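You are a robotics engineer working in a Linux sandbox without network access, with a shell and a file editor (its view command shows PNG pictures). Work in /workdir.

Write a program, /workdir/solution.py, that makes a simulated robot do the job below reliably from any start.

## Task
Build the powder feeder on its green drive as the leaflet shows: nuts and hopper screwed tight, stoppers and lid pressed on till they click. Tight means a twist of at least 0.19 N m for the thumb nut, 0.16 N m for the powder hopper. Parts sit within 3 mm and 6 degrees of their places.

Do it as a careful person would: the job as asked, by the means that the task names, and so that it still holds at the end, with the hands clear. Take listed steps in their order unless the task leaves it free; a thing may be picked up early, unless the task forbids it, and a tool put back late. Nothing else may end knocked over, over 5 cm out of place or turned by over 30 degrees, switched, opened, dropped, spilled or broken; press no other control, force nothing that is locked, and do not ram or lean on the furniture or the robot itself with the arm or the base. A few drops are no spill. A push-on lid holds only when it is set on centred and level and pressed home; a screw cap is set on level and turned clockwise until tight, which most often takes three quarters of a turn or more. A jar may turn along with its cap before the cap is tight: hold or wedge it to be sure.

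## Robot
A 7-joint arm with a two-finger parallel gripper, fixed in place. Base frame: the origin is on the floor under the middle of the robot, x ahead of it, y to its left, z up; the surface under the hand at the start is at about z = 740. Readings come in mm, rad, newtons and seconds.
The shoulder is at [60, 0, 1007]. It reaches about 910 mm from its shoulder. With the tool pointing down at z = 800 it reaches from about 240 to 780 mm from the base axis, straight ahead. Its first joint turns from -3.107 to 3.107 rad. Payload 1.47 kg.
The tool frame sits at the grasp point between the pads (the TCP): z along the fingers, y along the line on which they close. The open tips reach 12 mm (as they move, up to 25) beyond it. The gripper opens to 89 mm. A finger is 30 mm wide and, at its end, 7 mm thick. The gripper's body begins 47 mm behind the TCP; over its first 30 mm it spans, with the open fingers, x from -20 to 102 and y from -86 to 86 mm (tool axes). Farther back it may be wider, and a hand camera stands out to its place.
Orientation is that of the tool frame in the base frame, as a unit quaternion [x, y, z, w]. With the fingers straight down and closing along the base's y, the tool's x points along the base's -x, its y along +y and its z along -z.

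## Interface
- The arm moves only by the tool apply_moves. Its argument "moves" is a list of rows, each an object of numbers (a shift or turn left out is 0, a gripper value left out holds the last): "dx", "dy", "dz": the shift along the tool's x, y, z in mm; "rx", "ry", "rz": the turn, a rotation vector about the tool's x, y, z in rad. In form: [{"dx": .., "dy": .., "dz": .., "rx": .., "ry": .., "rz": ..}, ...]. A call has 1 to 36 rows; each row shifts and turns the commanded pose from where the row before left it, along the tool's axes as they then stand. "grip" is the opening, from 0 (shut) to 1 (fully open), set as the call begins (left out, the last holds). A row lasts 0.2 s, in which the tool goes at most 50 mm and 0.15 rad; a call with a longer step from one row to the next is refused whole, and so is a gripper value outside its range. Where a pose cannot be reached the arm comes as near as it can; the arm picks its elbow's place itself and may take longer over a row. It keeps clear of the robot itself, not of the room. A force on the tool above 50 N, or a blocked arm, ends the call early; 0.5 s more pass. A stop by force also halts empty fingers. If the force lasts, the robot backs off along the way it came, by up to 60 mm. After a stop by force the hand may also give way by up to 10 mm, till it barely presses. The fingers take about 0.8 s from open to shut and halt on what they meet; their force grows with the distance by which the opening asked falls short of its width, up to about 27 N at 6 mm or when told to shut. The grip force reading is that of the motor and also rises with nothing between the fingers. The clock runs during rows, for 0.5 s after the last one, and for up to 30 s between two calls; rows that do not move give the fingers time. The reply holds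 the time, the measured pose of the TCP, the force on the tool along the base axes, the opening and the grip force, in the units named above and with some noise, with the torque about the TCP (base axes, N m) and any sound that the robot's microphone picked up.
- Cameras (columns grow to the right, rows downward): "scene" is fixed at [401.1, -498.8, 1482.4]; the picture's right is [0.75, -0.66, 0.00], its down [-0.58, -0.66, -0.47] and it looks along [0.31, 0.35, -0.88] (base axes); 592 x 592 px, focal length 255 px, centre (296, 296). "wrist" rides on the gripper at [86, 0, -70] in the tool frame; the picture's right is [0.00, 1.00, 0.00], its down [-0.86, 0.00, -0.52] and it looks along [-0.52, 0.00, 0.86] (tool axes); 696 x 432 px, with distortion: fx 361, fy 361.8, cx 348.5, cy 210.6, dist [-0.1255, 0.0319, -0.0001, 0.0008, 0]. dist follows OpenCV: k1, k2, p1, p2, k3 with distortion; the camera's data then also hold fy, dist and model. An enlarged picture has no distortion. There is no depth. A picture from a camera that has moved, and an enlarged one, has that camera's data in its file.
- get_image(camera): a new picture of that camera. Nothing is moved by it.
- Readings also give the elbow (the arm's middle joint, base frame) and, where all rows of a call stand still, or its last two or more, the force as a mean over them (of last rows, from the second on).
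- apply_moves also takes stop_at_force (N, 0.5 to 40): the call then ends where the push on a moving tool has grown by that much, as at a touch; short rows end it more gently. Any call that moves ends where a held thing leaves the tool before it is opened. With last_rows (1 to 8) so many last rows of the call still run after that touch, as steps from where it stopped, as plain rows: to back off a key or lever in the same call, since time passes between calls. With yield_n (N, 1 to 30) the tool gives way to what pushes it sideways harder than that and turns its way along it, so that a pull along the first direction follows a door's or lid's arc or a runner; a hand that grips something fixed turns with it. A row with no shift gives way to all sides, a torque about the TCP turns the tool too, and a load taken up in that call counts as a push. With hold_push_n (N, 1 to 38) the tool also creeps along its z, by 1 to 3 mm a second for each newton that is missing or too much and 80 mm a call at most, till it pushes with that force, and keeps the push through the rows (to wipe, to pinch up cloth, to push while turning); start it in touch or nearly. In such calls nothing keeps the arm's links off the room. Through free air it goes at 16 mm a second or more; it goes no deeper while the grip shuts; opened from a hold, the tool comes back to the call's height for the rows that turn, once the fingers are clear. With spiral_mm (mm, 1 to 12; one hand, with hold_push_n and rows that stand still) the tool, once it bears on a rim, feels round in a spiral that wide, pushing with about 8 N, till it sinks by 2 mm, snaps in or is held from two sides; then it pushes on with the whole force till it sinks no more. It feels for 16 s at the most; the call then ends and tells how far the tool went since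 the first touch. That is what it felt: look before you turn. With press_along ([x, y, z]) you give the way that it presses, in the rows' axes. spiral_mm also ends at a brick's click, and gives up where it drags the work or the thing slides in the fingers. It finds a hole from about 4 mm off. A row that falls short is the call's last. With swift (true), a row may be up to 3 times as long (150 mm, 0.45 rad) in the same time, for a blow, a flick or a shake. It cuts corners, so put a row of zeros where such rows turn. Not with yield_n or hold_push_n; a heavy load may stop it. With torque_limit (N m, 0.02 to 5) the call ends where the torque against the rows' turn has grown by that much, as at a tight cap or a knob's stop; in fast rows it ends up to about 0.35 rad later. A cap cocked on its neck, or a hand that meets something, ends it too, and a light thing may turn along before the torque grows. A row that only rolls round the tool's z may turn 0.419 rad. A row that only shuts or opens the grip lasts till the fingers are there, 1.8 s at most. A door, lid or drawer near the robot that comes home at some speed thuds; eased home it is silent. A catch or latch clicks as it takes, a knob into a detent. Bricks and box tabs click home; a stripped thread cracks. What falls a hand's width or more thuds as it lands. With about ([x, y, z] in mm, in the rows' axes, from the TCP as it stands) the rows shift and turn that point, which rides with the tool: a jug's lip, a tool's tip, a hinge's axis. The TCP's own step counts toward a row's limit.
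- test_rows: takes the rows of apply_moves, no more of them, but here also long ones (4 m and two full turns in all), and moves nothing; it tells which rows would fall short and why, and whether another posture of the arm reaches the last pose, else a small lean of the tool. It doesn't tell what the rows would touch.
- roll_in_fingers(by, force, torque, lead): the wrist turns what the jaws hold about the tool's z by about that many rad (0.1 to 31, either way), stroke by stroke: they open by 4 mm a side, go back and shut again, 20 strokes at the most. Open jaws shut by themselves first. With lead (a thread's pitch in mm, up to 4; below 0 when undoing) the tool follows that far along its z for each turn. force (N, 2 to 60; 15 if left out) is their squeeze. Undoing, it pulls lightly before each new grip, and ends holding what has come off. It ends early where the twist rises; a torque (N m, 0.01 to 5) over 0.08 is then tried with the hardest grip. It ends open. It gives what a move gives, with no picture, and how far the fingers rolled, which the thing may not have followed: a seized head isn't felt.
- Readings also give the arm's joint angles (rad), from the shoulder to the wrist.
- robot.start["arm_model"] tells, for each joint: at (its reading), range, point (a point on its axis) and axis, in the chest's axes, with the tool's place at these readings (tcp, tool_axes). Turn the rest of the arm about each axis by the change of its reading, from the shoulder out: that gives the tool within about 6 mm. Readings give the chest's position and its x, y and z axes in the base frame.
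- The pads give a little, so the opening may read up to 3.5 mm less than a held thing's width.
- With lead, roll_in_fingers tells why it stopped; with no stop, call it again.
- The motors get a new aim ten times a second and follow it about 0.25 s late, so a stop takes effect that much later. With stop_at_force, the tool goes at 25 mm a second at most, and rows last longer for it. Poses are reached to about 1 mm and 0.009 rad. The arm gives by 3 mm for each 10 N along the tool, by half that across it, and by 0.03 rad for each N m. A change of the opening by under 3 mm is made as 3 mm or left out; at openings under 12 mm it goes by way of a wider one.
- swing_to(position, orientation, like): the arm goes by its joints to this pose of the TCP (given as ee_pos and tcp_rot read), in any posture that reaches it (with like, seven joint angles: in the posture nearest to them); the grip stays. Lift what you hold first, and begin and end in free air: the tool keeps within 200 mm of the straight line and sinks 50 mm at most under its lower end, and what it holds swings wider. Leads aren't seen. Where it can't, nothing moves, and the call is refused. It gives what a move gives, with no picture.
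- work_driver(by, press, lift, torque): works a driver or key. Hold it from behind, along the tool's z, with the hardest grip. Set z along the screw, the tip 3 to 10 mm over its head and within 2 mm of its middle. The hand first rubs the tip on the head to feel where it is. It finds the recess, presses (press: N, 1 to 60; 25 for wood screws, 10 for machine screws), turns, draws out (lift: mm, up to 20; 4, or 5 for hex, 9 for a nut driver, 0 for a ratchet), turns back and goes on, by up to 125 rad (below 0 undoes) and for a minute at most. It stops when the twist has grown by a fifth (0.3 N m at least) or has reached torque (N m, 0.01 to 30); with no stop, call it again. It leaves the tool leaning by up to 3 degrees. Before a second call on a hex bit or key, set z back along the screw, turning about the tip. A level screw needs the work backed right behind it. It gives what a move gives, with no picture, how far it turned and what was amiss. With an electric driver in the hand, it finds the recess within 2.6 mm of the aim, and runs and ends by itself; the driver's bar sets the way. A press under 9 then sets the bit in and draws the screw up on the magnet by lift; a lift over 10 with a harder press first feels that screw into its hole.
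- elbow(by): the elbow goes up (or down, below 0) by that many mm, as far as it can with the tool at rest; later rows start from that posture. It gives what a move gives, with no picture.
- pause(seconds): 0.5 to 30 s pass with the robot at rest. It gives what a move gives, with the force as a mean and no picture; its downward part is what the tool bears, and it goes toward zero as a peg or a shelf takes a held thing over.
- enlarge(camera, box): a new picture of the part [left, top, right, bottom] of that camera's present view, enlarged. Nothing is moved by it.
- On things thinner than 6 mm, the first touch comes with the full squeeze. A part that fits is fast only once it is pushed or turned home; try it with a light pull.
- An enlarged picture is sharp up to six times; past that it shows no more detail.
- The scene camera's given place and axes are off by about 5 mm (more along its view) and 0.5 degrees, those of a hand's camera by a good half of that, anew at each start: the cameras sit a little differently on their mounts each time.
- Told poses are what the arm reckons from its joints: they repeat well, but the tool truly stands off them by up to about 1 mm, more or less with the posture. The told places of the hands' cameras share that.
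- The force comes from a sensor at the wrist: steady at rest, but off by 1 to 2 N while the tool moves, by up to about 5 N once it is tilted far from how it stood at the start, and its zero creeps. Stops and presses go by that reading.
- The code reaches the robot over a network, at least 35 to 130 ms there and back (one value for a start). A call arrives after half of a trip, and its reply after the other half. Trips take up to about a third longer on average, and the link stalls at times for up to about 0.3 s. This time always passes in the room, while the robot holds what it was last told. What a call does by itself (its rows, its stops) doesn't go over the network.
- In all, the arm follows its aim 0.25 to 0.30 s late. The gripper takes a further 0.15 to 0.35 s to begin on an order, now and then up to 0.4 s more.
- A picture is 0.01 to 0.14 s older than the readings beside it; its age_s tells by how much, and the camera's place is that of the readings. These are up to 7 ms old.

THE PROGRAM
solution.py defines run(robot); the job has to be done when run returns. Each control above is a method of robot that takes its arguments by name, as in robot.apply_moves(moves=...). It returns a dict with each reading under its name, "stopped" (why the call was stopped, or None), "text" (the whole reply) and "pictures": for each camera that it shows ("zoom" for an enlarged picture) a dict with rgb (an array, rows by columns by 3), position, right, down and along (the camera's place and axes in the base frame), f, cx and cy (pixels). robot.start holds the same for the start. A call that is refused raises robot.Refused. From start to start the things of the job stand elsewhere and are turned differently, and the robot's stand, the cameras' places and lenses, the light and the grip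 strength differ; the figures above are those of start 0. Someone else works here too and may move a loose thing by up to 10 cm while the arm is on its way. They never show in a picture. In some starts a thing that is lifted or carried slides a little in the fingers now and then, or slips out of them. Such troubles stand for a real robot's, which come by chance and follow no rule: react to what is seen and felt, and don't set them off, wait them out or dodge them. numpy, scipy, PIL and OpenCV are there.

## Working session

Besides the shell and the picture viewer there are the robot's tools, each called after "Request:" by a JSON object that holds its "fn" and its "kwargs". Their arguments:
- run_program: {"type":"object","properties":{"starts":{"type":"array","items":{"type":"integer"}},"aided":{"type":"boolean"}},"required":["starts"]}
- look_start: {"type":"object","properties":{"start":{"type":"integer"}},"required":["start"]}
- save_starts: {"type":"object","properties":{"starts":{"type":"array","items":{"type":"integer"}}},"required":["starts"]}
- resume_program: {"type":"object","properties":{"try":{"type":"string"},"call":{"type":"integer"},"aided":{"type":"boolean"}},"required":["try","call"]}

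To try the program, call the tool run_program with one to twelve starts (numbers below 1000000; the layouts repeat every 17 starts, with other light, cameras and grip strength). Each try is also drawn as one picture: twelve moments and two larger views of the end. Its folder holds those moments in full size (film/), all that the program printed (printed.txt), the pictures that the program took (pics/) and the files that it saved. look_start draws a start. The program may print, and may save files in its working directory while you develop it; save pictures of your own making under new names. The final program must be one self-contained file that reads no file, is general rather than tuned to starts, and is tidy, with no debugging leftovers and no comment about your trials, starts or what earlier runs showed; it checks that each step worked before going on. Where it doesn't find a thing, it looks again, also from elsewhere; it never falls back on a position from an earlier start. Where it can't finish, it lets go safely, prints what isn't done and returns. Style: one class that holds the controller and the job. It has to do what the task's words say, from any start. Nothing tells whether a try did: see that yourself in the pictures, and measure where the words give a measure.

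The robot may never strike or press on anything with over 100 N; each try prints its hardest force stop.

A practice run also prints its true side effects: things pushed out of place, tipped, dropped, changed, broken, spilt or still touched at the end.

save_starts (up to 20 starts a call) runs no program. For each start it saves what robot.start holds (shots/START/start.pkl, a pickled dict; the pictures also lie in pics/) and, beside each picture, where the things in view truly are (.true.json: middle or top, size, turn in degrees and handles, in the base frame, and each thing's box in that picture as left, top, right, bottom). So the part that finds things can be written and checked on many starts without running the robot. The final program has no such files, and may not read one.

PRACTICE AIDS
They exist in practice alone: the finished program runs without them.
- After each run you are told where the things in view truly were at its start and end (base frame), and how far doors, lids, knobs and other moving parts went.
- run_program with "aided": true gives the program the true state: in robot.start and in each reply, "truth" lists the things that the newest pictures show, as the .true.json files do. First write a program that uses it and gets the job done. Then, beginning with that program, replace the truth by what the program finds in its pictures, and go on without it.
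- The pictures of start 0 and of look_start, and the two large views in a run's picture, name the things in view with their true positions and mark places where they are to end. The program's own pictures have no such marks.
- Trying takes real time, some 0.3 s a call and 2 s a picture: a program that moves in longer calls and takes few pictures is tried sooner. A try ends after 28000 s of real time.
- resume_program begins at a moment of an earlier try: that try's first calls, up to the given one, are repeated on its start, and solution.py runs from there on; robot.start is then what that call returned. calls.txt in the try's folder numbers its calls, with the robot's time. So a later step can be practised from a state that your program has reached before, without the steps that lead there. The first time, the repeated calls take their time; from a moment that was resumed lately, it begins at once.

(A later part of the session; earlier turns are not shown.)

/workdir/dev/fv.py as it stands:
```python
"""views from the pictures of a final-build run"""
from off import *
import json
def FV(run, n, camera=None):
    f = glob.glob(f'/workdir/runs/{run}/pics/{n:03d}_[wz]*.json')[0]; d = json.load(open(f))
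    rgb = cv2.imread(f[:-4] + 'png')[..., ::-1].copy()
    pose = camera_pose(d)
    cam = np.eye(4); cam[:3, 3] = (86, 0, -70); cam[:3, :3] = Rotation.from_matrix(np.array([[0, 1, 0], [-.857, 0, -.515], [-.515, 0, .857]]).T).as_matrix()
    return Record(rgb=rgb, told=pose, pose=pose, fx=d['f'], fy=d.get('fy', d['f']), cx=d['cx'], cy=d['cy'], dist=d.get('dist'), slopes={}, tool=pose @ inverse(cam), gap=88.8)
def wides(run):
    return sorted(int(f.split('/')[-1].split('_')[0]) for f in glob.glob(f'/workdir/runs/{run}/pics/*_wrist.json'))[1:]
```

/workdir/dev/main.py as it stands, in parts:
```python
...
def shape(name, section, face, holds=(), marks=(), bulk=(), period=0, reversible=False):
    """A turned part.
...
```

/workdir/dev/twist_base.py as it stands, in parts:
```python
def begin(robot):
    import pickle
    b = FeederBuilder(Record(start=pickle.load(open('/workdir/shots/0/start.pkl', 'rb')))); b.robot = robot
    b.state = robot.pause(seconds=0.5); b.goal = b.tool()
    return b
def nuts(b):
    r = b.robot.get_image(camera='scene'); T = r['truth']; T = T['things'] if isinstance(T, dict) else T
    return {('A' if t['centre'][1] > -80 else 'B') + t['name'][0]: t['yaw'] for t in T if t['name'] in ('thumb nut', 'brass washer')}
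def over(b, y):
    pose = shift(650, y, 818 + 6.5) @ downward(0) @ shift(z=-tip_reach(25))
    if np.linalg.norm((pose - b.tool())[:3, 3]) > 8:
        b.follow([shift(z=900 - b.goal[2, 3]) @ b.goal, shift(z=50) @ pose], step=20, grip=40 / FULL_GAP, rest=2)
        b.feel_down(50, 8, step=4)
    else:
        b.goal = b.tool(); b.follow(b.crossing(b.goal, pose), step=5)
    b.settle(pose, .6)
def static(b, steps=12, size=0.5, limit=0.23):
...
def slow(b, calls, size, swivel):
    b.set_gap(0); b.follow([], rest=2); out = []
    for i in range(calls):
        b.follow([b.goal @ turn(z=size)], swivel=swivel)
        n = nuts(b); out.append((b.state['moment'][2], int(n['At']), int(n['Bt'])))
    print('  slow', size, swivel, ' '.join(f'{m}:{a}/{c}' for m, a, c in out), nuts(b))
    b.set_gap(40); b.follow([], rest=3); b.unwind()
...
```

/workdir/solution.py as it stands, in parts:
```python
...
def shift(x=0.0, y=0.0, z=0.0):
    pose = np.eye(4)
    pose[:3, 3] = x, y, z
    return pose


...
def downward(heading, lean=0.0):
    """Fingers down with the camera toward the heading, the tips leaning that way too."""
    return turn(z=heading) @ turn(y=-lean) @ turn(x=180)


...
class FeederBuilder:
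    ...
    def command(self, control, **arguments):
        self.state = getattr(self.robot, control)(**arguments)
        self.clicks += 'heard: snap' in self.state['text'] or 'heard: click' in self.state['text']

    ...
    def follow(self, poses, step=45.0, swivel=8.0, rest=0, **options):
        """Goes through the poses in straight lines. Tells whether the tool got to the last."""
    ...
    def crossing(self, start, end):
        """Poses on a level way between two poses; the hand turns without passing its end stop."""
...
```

View /workdir/pics/a.png

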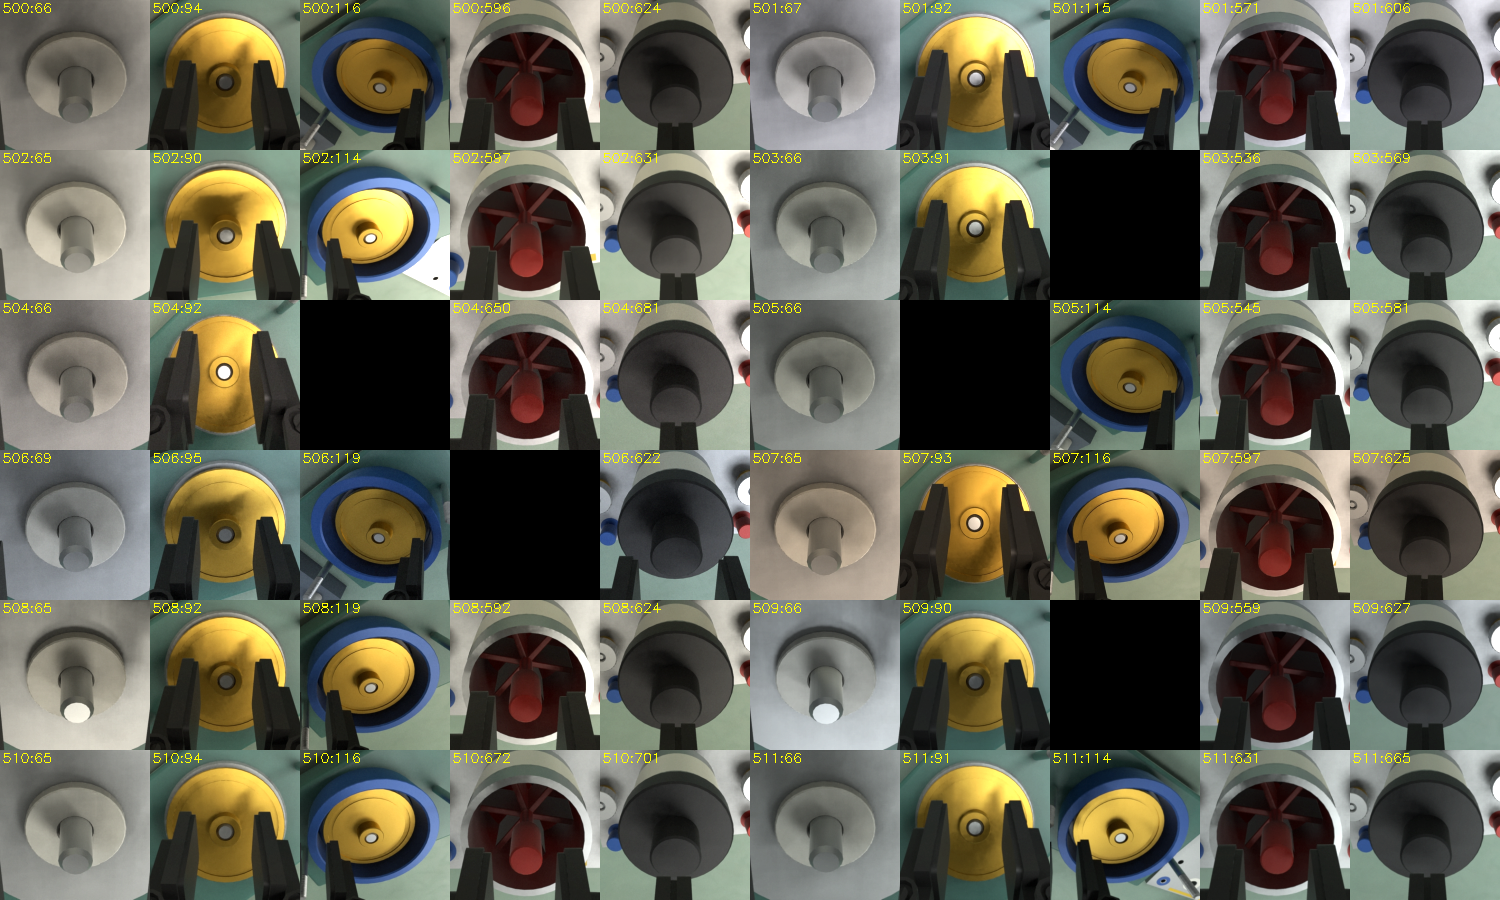

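```bash
cd /workdir; ls runs/049_start504/pics | grep png | awk -F_ '$1>100 && $1<125' | tr '\n' ' '; echo; ls runs/049_start506/pics | grep png | awk -F_ '$1>585' | tr '\n' ' '; echo; ls runs/049_start506/pics | grep png | awk -F_ '$1>118 && $1<175' | tr '\n' ' '; echo; ls runs/049_start509/pics | grep png | awk -F_ '$1>558' | tr '\n' ' '; echo; for s in 506 508 509 510 511; do grep -n "get_image" runs/049_start$s/calls.txt | awk '{print $1,$2}' | tail -n +9 | tr '\n' ';'; echo; done
```

```text
106_zoom.png 109_zoom.png 117_zoom.png 122_zoom.png 124_zoom.png 
588_zoom.png 591_zoom.png 602_zoom.png 605_zoom.png 607_zoom.png 613_zoom.png 616_zoom.png 622_zoom.png 635_zoom.png 
119_zoom.png 122_zoom.png 125_zoom.png 136_wrist.png 139_wrist.png 141_wrist.png 143_wrist.png 145_wrist.png 147_wrist.png 149_wrist.png 152_wrist.png 155_zoom.png 157_zoom.png 165_zoom.png 169_zoom.png 174_zoom.png 
559_zoom.png 562_zoom.png 564_zoom.png 572_zoom.png 579_wrist.png 581_wrist.png 583_wrist.png 586_wrist.png 588_wrist.png 590_wrist.png 592_wrist.png 594_wrist.png 596_zoom.png 598_zoom.png 600_zoom.png 602_zoom.png 604_zoom.png 610_zoom.png 613_zoom.png 620_zoom.png 627_zoom.png 
113:113 238.7;115:115 241.4;117:117 244.2;119:119 246.3;121:121 248.8;123:123 251.3;125:125 253.4;127:127 256.8;
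454:454 1206.5;456:456 1209.3;458:458 1212.0;460:460 1214.2;462:462 1216.8;464:464 1219.4;466:466 1221.6;468:468 1225.0;
531:531 1397.3;533:533 1400.2;535:535 1403.1;537:537 1405.3;539:539 1408.0;541:541 1410.7;543:543 1412.9;545:545 1416.4;
537:537 1353.2;539:539 1356.0;541:541 1358.7;543:543 1360.9;545:545 1363.5;547:547 1366.1;549:549 1368.3;551:551 1371.7;
102:102 222.3;104:104 225.0;106:106 227.7;108:108 229.8;110:110 232.3;112:112 234.8;114:114 237.0;116:116 240.3;
```

```bash
cd /workdir; cat > /tmp/pv2.py <<'EOF'
import sys, cv2, numpy as np, glob
ims=[]
for a in sys.argv[1:]:
    s_,n=a.split(':'); f=glob.glob(f'/workdir/runs/049_start{s_}/pics/{int(n):03d}_*.png')[0]
    im=cv2.imread(f); s=min(300/im.shape[0],400/im.shape[1]); im=cv2.resize(im,None,fx=s,fy=s,interpolation=cv2.INTER_AREA)
    c=np.zeros((304,404,3),np.uint8); c[:im.shape[0],:im.shape[1]]=im; cv2.putText(c,a,(4,20),0,.7,(0,255,255),2); ims.append(c)
while len(ims)%4: ims.append(ims[0]*0)
cv2.imwrite('/workdir/pics/a.png',np.vstack([np.hstack(ims[i:i+4]) for i in range(0,len(ims),4)]))
EOF
python3 /tmp/pv2.py 504:117 504:122 506:602 506:635 506:122 506:125 506:155 506:157 509:564 509:572 509:596 509:600; cat runs/049_start506/pics/122_zoom.json; echo; cat runs/049_start506/pics/155_zoom.json; echo; ls runs/049_start510/pics | grep png | awk -F_ '$1>545 && $1<625' | tr '\n' ' '
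```

```text
{"position": [547.5, -186.7, 991.2], "right": [-0.3605, -0.9328, 0.0022], "down": [-0.9155, 0.3543, 0.1907], "along": [-0.1788, 0.0668, -0.9816], "f": 638.5, "cx": 331.9, "cy": 310.1, "age_s": 0.029}
{"position": [458.9, -233.3, 989.8], "right": [-0.5101, -0.8601, 0.001], "down": [-0.8438, 0.5007, 0.1934], "along": [-0.1668, 0.0978, -0.9812], "f": 570.9, "cx": 322.3, "cy": 306.6, "age_s": 0.039}
550_zoom.png 553_zoom.png 558_zoom.png 566_zoom.png 569_zoom.png 571_zoom.png 577_zoom.png 585_wrist.png 587_wrist.png 589_wrist.png 591_wrist.png 593_wrist.png 595_wrist.png 597_wrist.png 599_wrist.png 601_zoom.png 603_zoom.png 605_zoom.png 607_zoom.png 609_zoom.png 617_zoom.png 620_zoom.png 
```

View /workdir/pics/a.png

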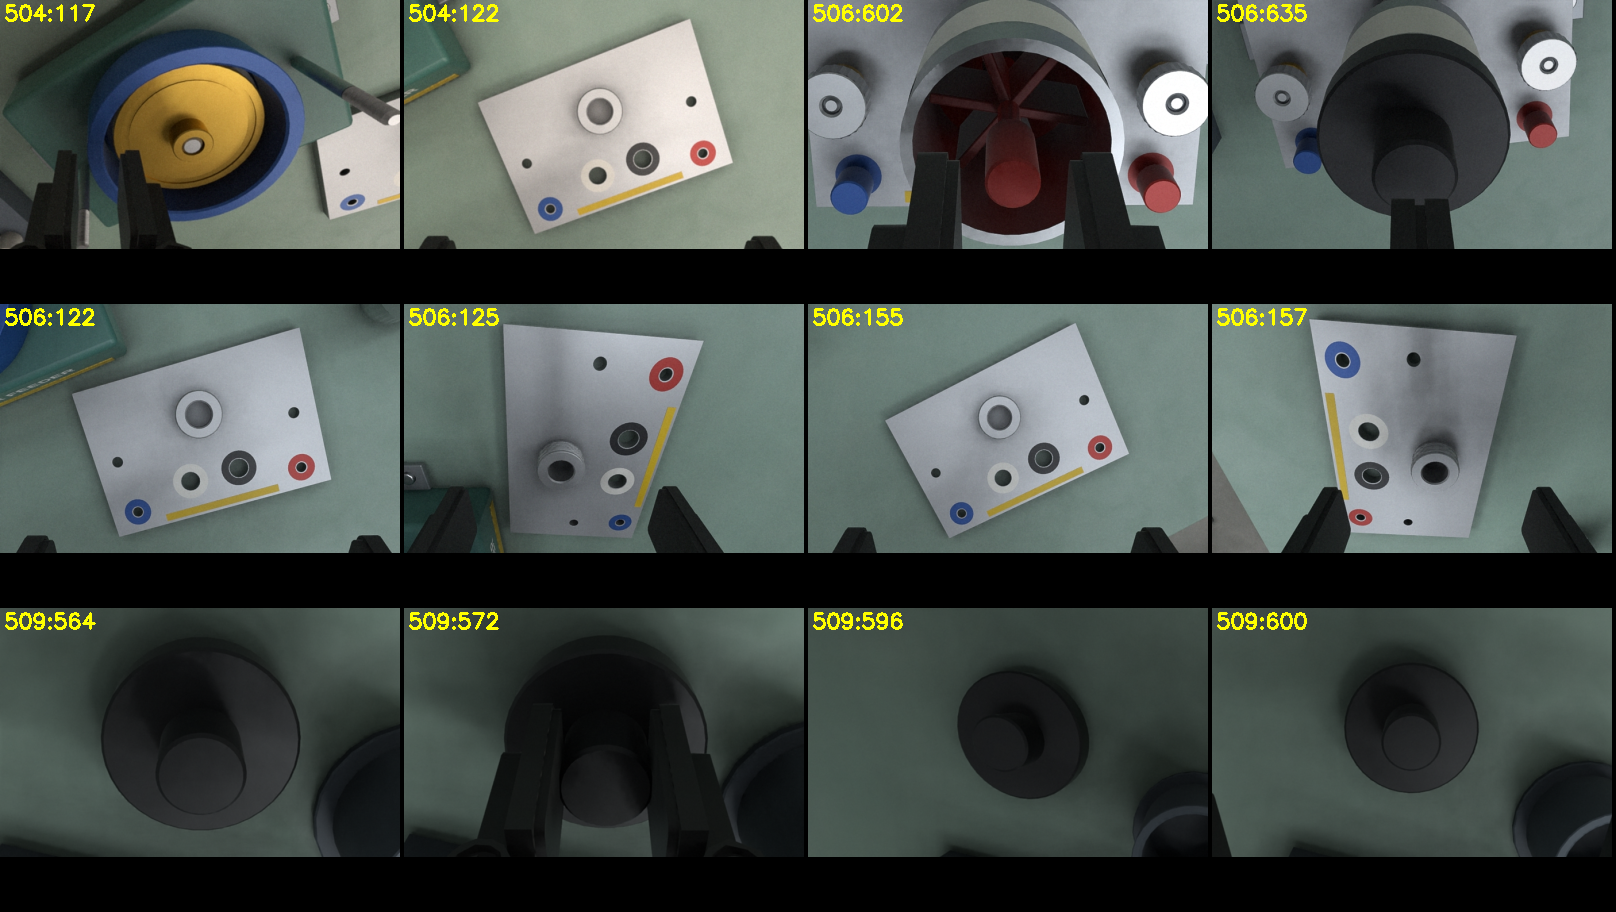

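```bash
cd /workdir; cat > dev/strides.py <<'EOF'
import sys, itertools
for run in sys.argv[1:]:
    L=[l.split() for l in open(f'/workdir/runs/{run}/calls.txt')]
    t=[float(l[1]) for l in L]; n=[l[3] for l in L]; out=[]
    rolls=[i for i,x in enumerate(n) if x=='roll_in_fingers']
    def runs(lo,hi,a,b):
        r=[]
        for k,g in itertools.groupby(range(a,b),key=lambda i:n[i]=='apply_moves' and lo<t[i]-t[i-1]<hi):
            g=list(g)
            if k and len(g)>=2: r.append(len(g))
        return r
    gap=max(range(len(rolls)-1),key=lambda i:rolls[i+1]-rolls[i]); a=rolls[gap]
    end=[i for i in range(a,len(n)) if n[i]=='enlarge'][1]
    h=[i for i in range(rolls[-1],len(n)) if n[i]=='enlarge'][1]
    print(run,'nuts',runs(2.5,3.15,a,end),'hopper',runs(.9,1.35,rolls[-1],h))
EOF
python3 dev/strides.py $(cd runs; ls -d 049_start*)
```

```text
049_start500 nuts [18, 8, 8, 33, 36] hopper [8]
049_start501 nuts [28, 12, 10, 12, 22] hopper [3, 17]
049_start502 nuts [27, 5, 3, 8, 3, 23, 31, 4] hopper [14, 6]
049_start503 nuts [9, 33, 4, 9] hopper [3, 4]
049_start504 nuts [35, 2, 33, 10, 25, 15, 2, 12] hopper [2, 15]
049_start505 nuts [7, 7, 11, 13, 2, 7, 8] hopper [4, 5]
049_start506 nuts [26, 33, 12] hopper [4]
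049_start507 nuts [2, 8, 9, 7, 4, 2, 8, 9, 5, 6, 4, 3, 6, 6, 7, 6, 3] hopper [3]
049_start508 nuts [36, 36, 12] hopper [2, 5]
049_start509 nuts [36, 36, 5] hopper [3, 2, 6]
049_start510 nuts [36, 36, 36, 36] hopper [3, 6]
049_start511 nuts [4, 30, 9, 19, 2, 5, 2, 33] hopper [2, 9]
```

```bash
cd /workdir; cat dev/twist_base.py; echo -----; cat dev/twist.py; echo -----; cat dev/mk.sh; python3 - <<'EOF'
L=[l.split() for l in open('/workdir/runs/049_start510/calls.txt')]
r=[i for i,l in enumerate(L) if l[3]=='roll_in_fingers']; print([L[i][0] for i in r])
gap=max(range(len(r)-1),key=lambda i:r[i+1]-r[i]); a=r[gap]
e=[i for i in range(a,len(L)) if L[i][3]=='enlarge'][:4]; print([L[i] for i in e])
EOF
```

```text
def begin(robot):
    import pickle
    b = FeederBuilder(Record(start=pickle.load(open('/workdir/shots/0/start.pkl', 'rb')))); b.robot = robot
    b.state = robot.pause(seconds=0.5); b.goal = b.tool()
    return b
def nuts(b):
    r = b.robot.get_image(camera='scene'); T = r['truth']; T = T['things'] if isinstance(T, dict) else T
    return {('A' if t['centre'][1] > -80 else 'B') + t['name'][0]: t['yaw'] for t in T if t['name'] in ('thumb nut', 'brass washer')}
def over(b, y):
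    pose = shift(650, y, 818 + 6.5) @ downward(0) @ shift(z=-tip_reach(25))
    if np.linalg.norm((pose - b.tool())[:3, 3]) > 8:
        b.follow([shift(z=900 - b.goal[2, 3]) @ b.goal, shift(z=50) @ pose], step=20, grip=40 / FULL_GAP, rest=2)
        b.feel_down(50, 8, step=4)
    else:
        b.goal = b.tool(); b.follow(b.crossing(b.goal, pose), step=5)
    b.settle(pose, .6)
def static(b, steps=12, size=0.5, limit=0.23):
    b.set_gap(0); b.follow([], rest=3); out = []
    for i in range(steps):
        b.follow([b.goal @ turn(z=size)], rest=2, swivel=0.4)
        out.append(round(b.state['moment'][2], 3))
        if abs(out[-1]) > limit: break
    held = []
    for i in range(6):
        b.command('pause', seconds=0.5); held.append(b.state['moment'][2])
    print('  static', out, 'held', held, 'F', b.state['wrist_force'], nuts(b))
    b.set_gap(40); b.follow([], rest=3)
def roll(b, by=5, torque=0.25, force=15, lead=1.0):
    t = b.state['time']
    b.command('roll_in_fingers', by=by, force=force, torque=torque, lead=lead)
    print('  roll', b.state['fingers rolled'], b.state['strokes'], 'rose' in b.state['text'], round(b.state['time'] - t), 's', nuts(b))
    b.unwind()
A, B = -19.0, -141.0
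def slow(b, calls, size, swivel):
    b.set_gap(0); b.follow([], rest=2); out = []
    for i in range(calls):
        b.follow([b.goal @ turn(z=size)], swivel=swivel)
        n = nuts(b); out.append((b.state['moment'][2], int(n['At']), int(n['Bt'])))
    print('  slow', size, swivel, ' '.join(f'{m}:{a}/{c}' for m, a, c in out), nuts(b))
    b.set_gap(40); b.follow([], rest=3); b.unwind()
def hop(b):
    r = b.robot.get_image(camera='scene'); T = r['truth']; T = T['things'] if isinstance(T, dict) else T
    return next((t['yaw'] for t in T if t['name'] == 'powder hopper'), None)
def over_hopper(b):
    pose = shift(666, -80, 816 + 71) @ downward(0) @ shift(z=-tip_reach(54))
    b.goal = b.tool(); b.follow(b.crossing(b.goal, pose), step=5); b.settle(pose, .6)
-----
def run(robot):
    b = begin(robot); b.unwind(); print(hop(b)); over_hopper(b)
    b.set_gap(0); b.follow([], rest=3); out = []
    for i in range(40):
        b.follow([b.goal @ turn(z=0.5)], rest=1, swivel=0.3)
        out.append((b.state['moment'][2], hop(b)))
        if 'heard' in b.state['text']: print(b.state['text'])
        if abs(out[-1][0]) > 0.4: break
    print(out); held = []
    for i in range(8):
        b.command('pause', seconds=0.5); held.append(b.state['moment'][2])
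    print(held, hop(b)); out = []
    for i in range(20):
        b.follow([b.goal @ turn(z=-0.5)], rest=1, swivel=0.3)
        out.append((b.state['moment'][2], hop(b)))
        if out[-1][0] < -0.4: break
    print('undo', out)
    b.set_gap(70); print(hop(b))
-----
#!/bin/bash
cd /workdir; cat dev/main.py dev/wrap.py ${1:-dev/exp.py} > solution.py; python3 -m py_compile solution.py && rm -rf __pycache__
['180', '185', '218', '226', '234', '244', '582']
[['248', '723.4', 's', 'enlarge'], ['425', '1156.9', 's', 'enlarge'], ['427', '1159.2', 's', 'enlarge'], ['430', '1164.3', 's', 'enlarge']]
```

```bash
cd /workdir; cmp solution.py dev/final_049.py && cat dev/final_049.py dev/twist_base.py - > solution.py <<'EOF'
def run(robot):
    b = begin(robot); b.follow([shift(z=930 - b.goal[2, 3]) @ b.goal], step=15); b.follow(b.crossing(b.goal, shift(650, -80, 930) @ downward(0)), step=20)
    print('before', nuts(b))
    for y in (A, B):
        over(b, y); static(b, steps=40, size=0.5, limit=0.21)
    print('after', nuts(b))
EOF
```

```text
(no output)
```

Request:
{"fn": "resume_program", "kwargs": {"try": "049_start510", "call": 427, "aided": true}}

```text
start 510: the program ran to its end; ended at 1209 s after 37 calls; force stops 0; side effects: none; picture: runs/050_start510/film.png
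truly, at the start (base frame, mm): white thrust washer middle [712.0, 85.0, 771.0], turned 90.0 degrees; metering disc middle [776.0, -377.0, 748.0], turned 104.0 degrees; chamber ring middle [716.0, -253.0, 753.0], turned 110.0 degrees; chamber cover middle [575.0, -285.0, 752.0], turned -81.0 degrees; brass washer middle [660.0, 80.0, 771.0], turned 90.0 degrees; brass washer middle [660.0, 130.0, 771.0], turned 90.0 degrees; spreader shoe middle [608.0, 80.0, 760.0], turned 90.0 degrees; suction shoe middle [608.0, 130.0, 760.0], turned 90.0 degrees; stirrer middle [785.0, 120.0, 795.0], turned 90.0 degrees; thumb nut middle [702.0, 187.0, 770.0], turned 90.0 degrees; thumb nut middle [655.0, 199.0, 770.0], turned 98.0 degrees; gas stopper middle [608.0, 180.0, 768.0], turned 90.0 degrees; outlet stopper middle [608.0, 230.0, 768.0], turned 90.0 degrees; powder hopper middle [550.0, -455.0, 788.0], turned -87.0 degrees; hopper lid middle [891.0, 184.0, 757.0], turned 69.0 degrees
truly, at the end (base frame, mm): chamber ring middle [650.0, -80.0, 793.0], turned 109.0 degrees; chamber cover middle [650.0, -81.0, 818.0], turned -91.0 degrees; brass washer middle [650.0, -141.0, 816.0], turned 32.0 degrees; brass washer middle [650.0, -19.0, 816.0], turned 40.0 degrees; spreader shoe middle [608.0, 80.0, 760.0], turned 90.0 degrees; thumb nut middle [650.0, -19.0, 826.0], turned -38.0 degrees; thumb nut middle [650.0, -141.0, 826.0], turned -37.0 degrees; powder hopper middle [550.0, -455.0, 788.0], turned -87.0 degrees; feeder leaflet middle [963.0, -111.0, 873.0], turned -86.0 degrees; knurled nut middle [664.0, -511.0, 766.0], turned 90.0 degrees; brass bush middle [616.0, -511.0, 764.0], turned 90.0 degrees; locating pin middle [570.0, -511.0, 763.0], turned 90.0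 degrees; knurled nut middle [664.0, -557.0, 766.0], turned 90.0 degrees; brass bush middle [616.0, -557.0, 764.0], turned 90.0 degrees; spatter cap middle [710.0, -557.0, 766.0], turned 90.0 degrees; locating pin middle [570.0, -557.0, 763.0], turned 90.0 degrees
before {'Bb': 33.0, 'Ab': 40.0, 'At': -38.0, 'Bt': -36.0}
  static [0.21, 0.18, 0.24] held [0.12, 0.15, 0.08, 0.11, 0.14, 0.05] F [0.6, -1.0, 0.4] {'Bb': 33.0, 'Ab': 40.0, 'At': -38.0, 'Bt': -36.0}
  static [0.25] held [0.13, 0.09, 0.04, 0.06, 0.08, 0.09] F [0.6, -0.4, 0.2] {'Bb': 32.0, 'Ab': 40.0, 'At': -38.0, 'Bt': -37.0}
after {'Bb': 32.0, 'Ab': 40.0, 'At': -38.0, 'Bt': -37.0}
```

```bash
cd /workdir; cat dev/final_049.py dev/twist_base.py - > solution.py <<'EOF'
def run(robot):
    b = begin(robot); b.follow([shift(z=930 - b.goal[2, 3]) @ b.goal], step=15); b.follow(b.crossing(b.goal, shift(650, -80, 930) @ downward(0)), step=20)
    print('before', nuts(b))
    for y in (A, B):
        over(b, y); z = []
        for _ in range(8): b.command('pause', seconds=0.5); z.append(b.state['moment'][2])
        print('zero', np.mean(z).round(3), np.std(z).round(3))
        slow(b, 16, 2.0, 0.4)
    print('after', nuts(b))
EOF
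```

```text
(no output)
```

Request:
{"fn": "resume_program", "kwargs": {"try": "049_start510", "call": 427, "aided": true}}

```text
start 510: the program ran to its end; ended at 1272 s after 109 calls; force stops 0; side effects: none; picture: runs/051_start510/film.png
truly, at the start (base frame, mm): white thrust washer middle [712.0, 85.0, 771.0], turned 90.0 degrees; metering disc middle [776.0, -377.0, 748.0], turned 104.0 degrees; chamber ring middle [716.0, -253.0, 753.0], turned 110.0 degrees; chamber cover middle [575.0, -285.0, 752.0], turned -81.0 degrees; brass washer middle [660.0, 80.0, 771.0], turned 90.0 degrees; brass washer middle [660.0, 130.0, 771.0], turned 90.0 degrees; spreader shoe middle [608.0, 80.0, 760.0], turned 90.0 degrees; suction shoe middle [608.0, 130.0, 760.0], turned 90.0 degrees; stirrer middle [785.0, 120.0, 795.0], turned 90.0 degrees; thumb nut middle [702.0, 187.0, 770.0], turned 90.0 degrees; thumb nut middle [655.0, 199.0, 770.0], turned 98.0 degrees; gas stopper middle [608.0, 180.0, 768.0], turned 90.0 degrees; outlet stopper middle [608.0, 230.0, 768.0], turned 90.0 degrees; powder hopper middle [550.0, -455.0, 788.0], turned -87.0 degrees; hopper lid middle [891.0, 184.0, 757.0], turned 69.0 degrees
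truly, at the end (base frame, mm): chamber ring middle [650.0, -80.0, 793.0], turned 109.0 degrees; chamber cover middle [650.0, -81.0, 818.0], turned -91.0 degrees; brass washer middle [650.0, -141.0, 816.0], turned 30.0 degrees; brass washer middle [650.0, -19.0, 816.0], turned 38.0 degrees; spreader shoe middle [608.0, 80.0, 760.0], turned 90.0 degrees; suction shoe middle [608.0, 130.0, 760.0], turned 90.0 degrees; thumb nut middle [650.0, -19.0, 826.0], turned -41.0 degrees; thumb nut middle [650.0, -141.0, 826.0], turned -40.0 degrees; powder hopper middle [550.0, -455.0, 788.0], turned -87.0 degrees; feeder leaflet middle [963.0, -111.0, 873.0], turned -86.0 degrees; knurled nut middle [664.0, -511.0, 766.0], turned 90.0 degrees; brass bush middle [616.0, -511.0, 764.0], turned 90.0 degrees; locating pin middle [570.0, -511.0, 763.0], turned 90.0 degrees; knurled nut middle [664.0, -557.0, 766.0], turned 90.0 degrees; brass bush middle [616.0, -557.0, 764.0], turned 90.0 degrees; spatter cap middle [710.0, -557.0, 766.0], turned 90.0 degrees
before {'Bb': 33.0, 'Ab': 40.0, 'At': -38.0, 'Bt': -36.0}
zero -0.009 0.003
  slow 2.0 0.4 0.22:-38/-36 0.22:-38/-36 0.21:-39/-36 0.17:-39/-36 0.18:-39/-36 0.17:-39/-36 0.16:-39/-36 0.11:-39/-36 0.06:-39/-36 0.01:-39/-36 0.1:-39/-36 0.17:-39/-36 0.2:-39/-36 0.28:-40/-36 0.28:-40/-36 0.28:-41/-36 {'Bb': 33.0, 'Ab': 38.0, 'At': -41.0, 'Bt': -36.0}
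zero -0.01 0.0
  slow 2.0 0.4 0.27:-41/-37 0.17:-41/-37 0.15:-41/-37 0.18:-41/-38 0.18:-41/-38 0.15:-41/-38 0.13:-41/-38 0.11:-41/-38 0.08:-41/-38 0.04:-41/-38 0.16:-41/-38 0.2:-41/-38 0.2:-41/-38 0.33:-41/-39 0.28:-41/-40 0.25:-41/-40 {'Bb': 30.0, 'Ab': 38.0, 'At': -41.0, 'Bt': -40.0}
after {'Bb': 30.0, 'Ab': 38.0, 'At': -41.0, 'Bt': -40.0}
```

```bash
cd /workdir; cp dev/final_049.py solution.py
```

```text
(no output)
```

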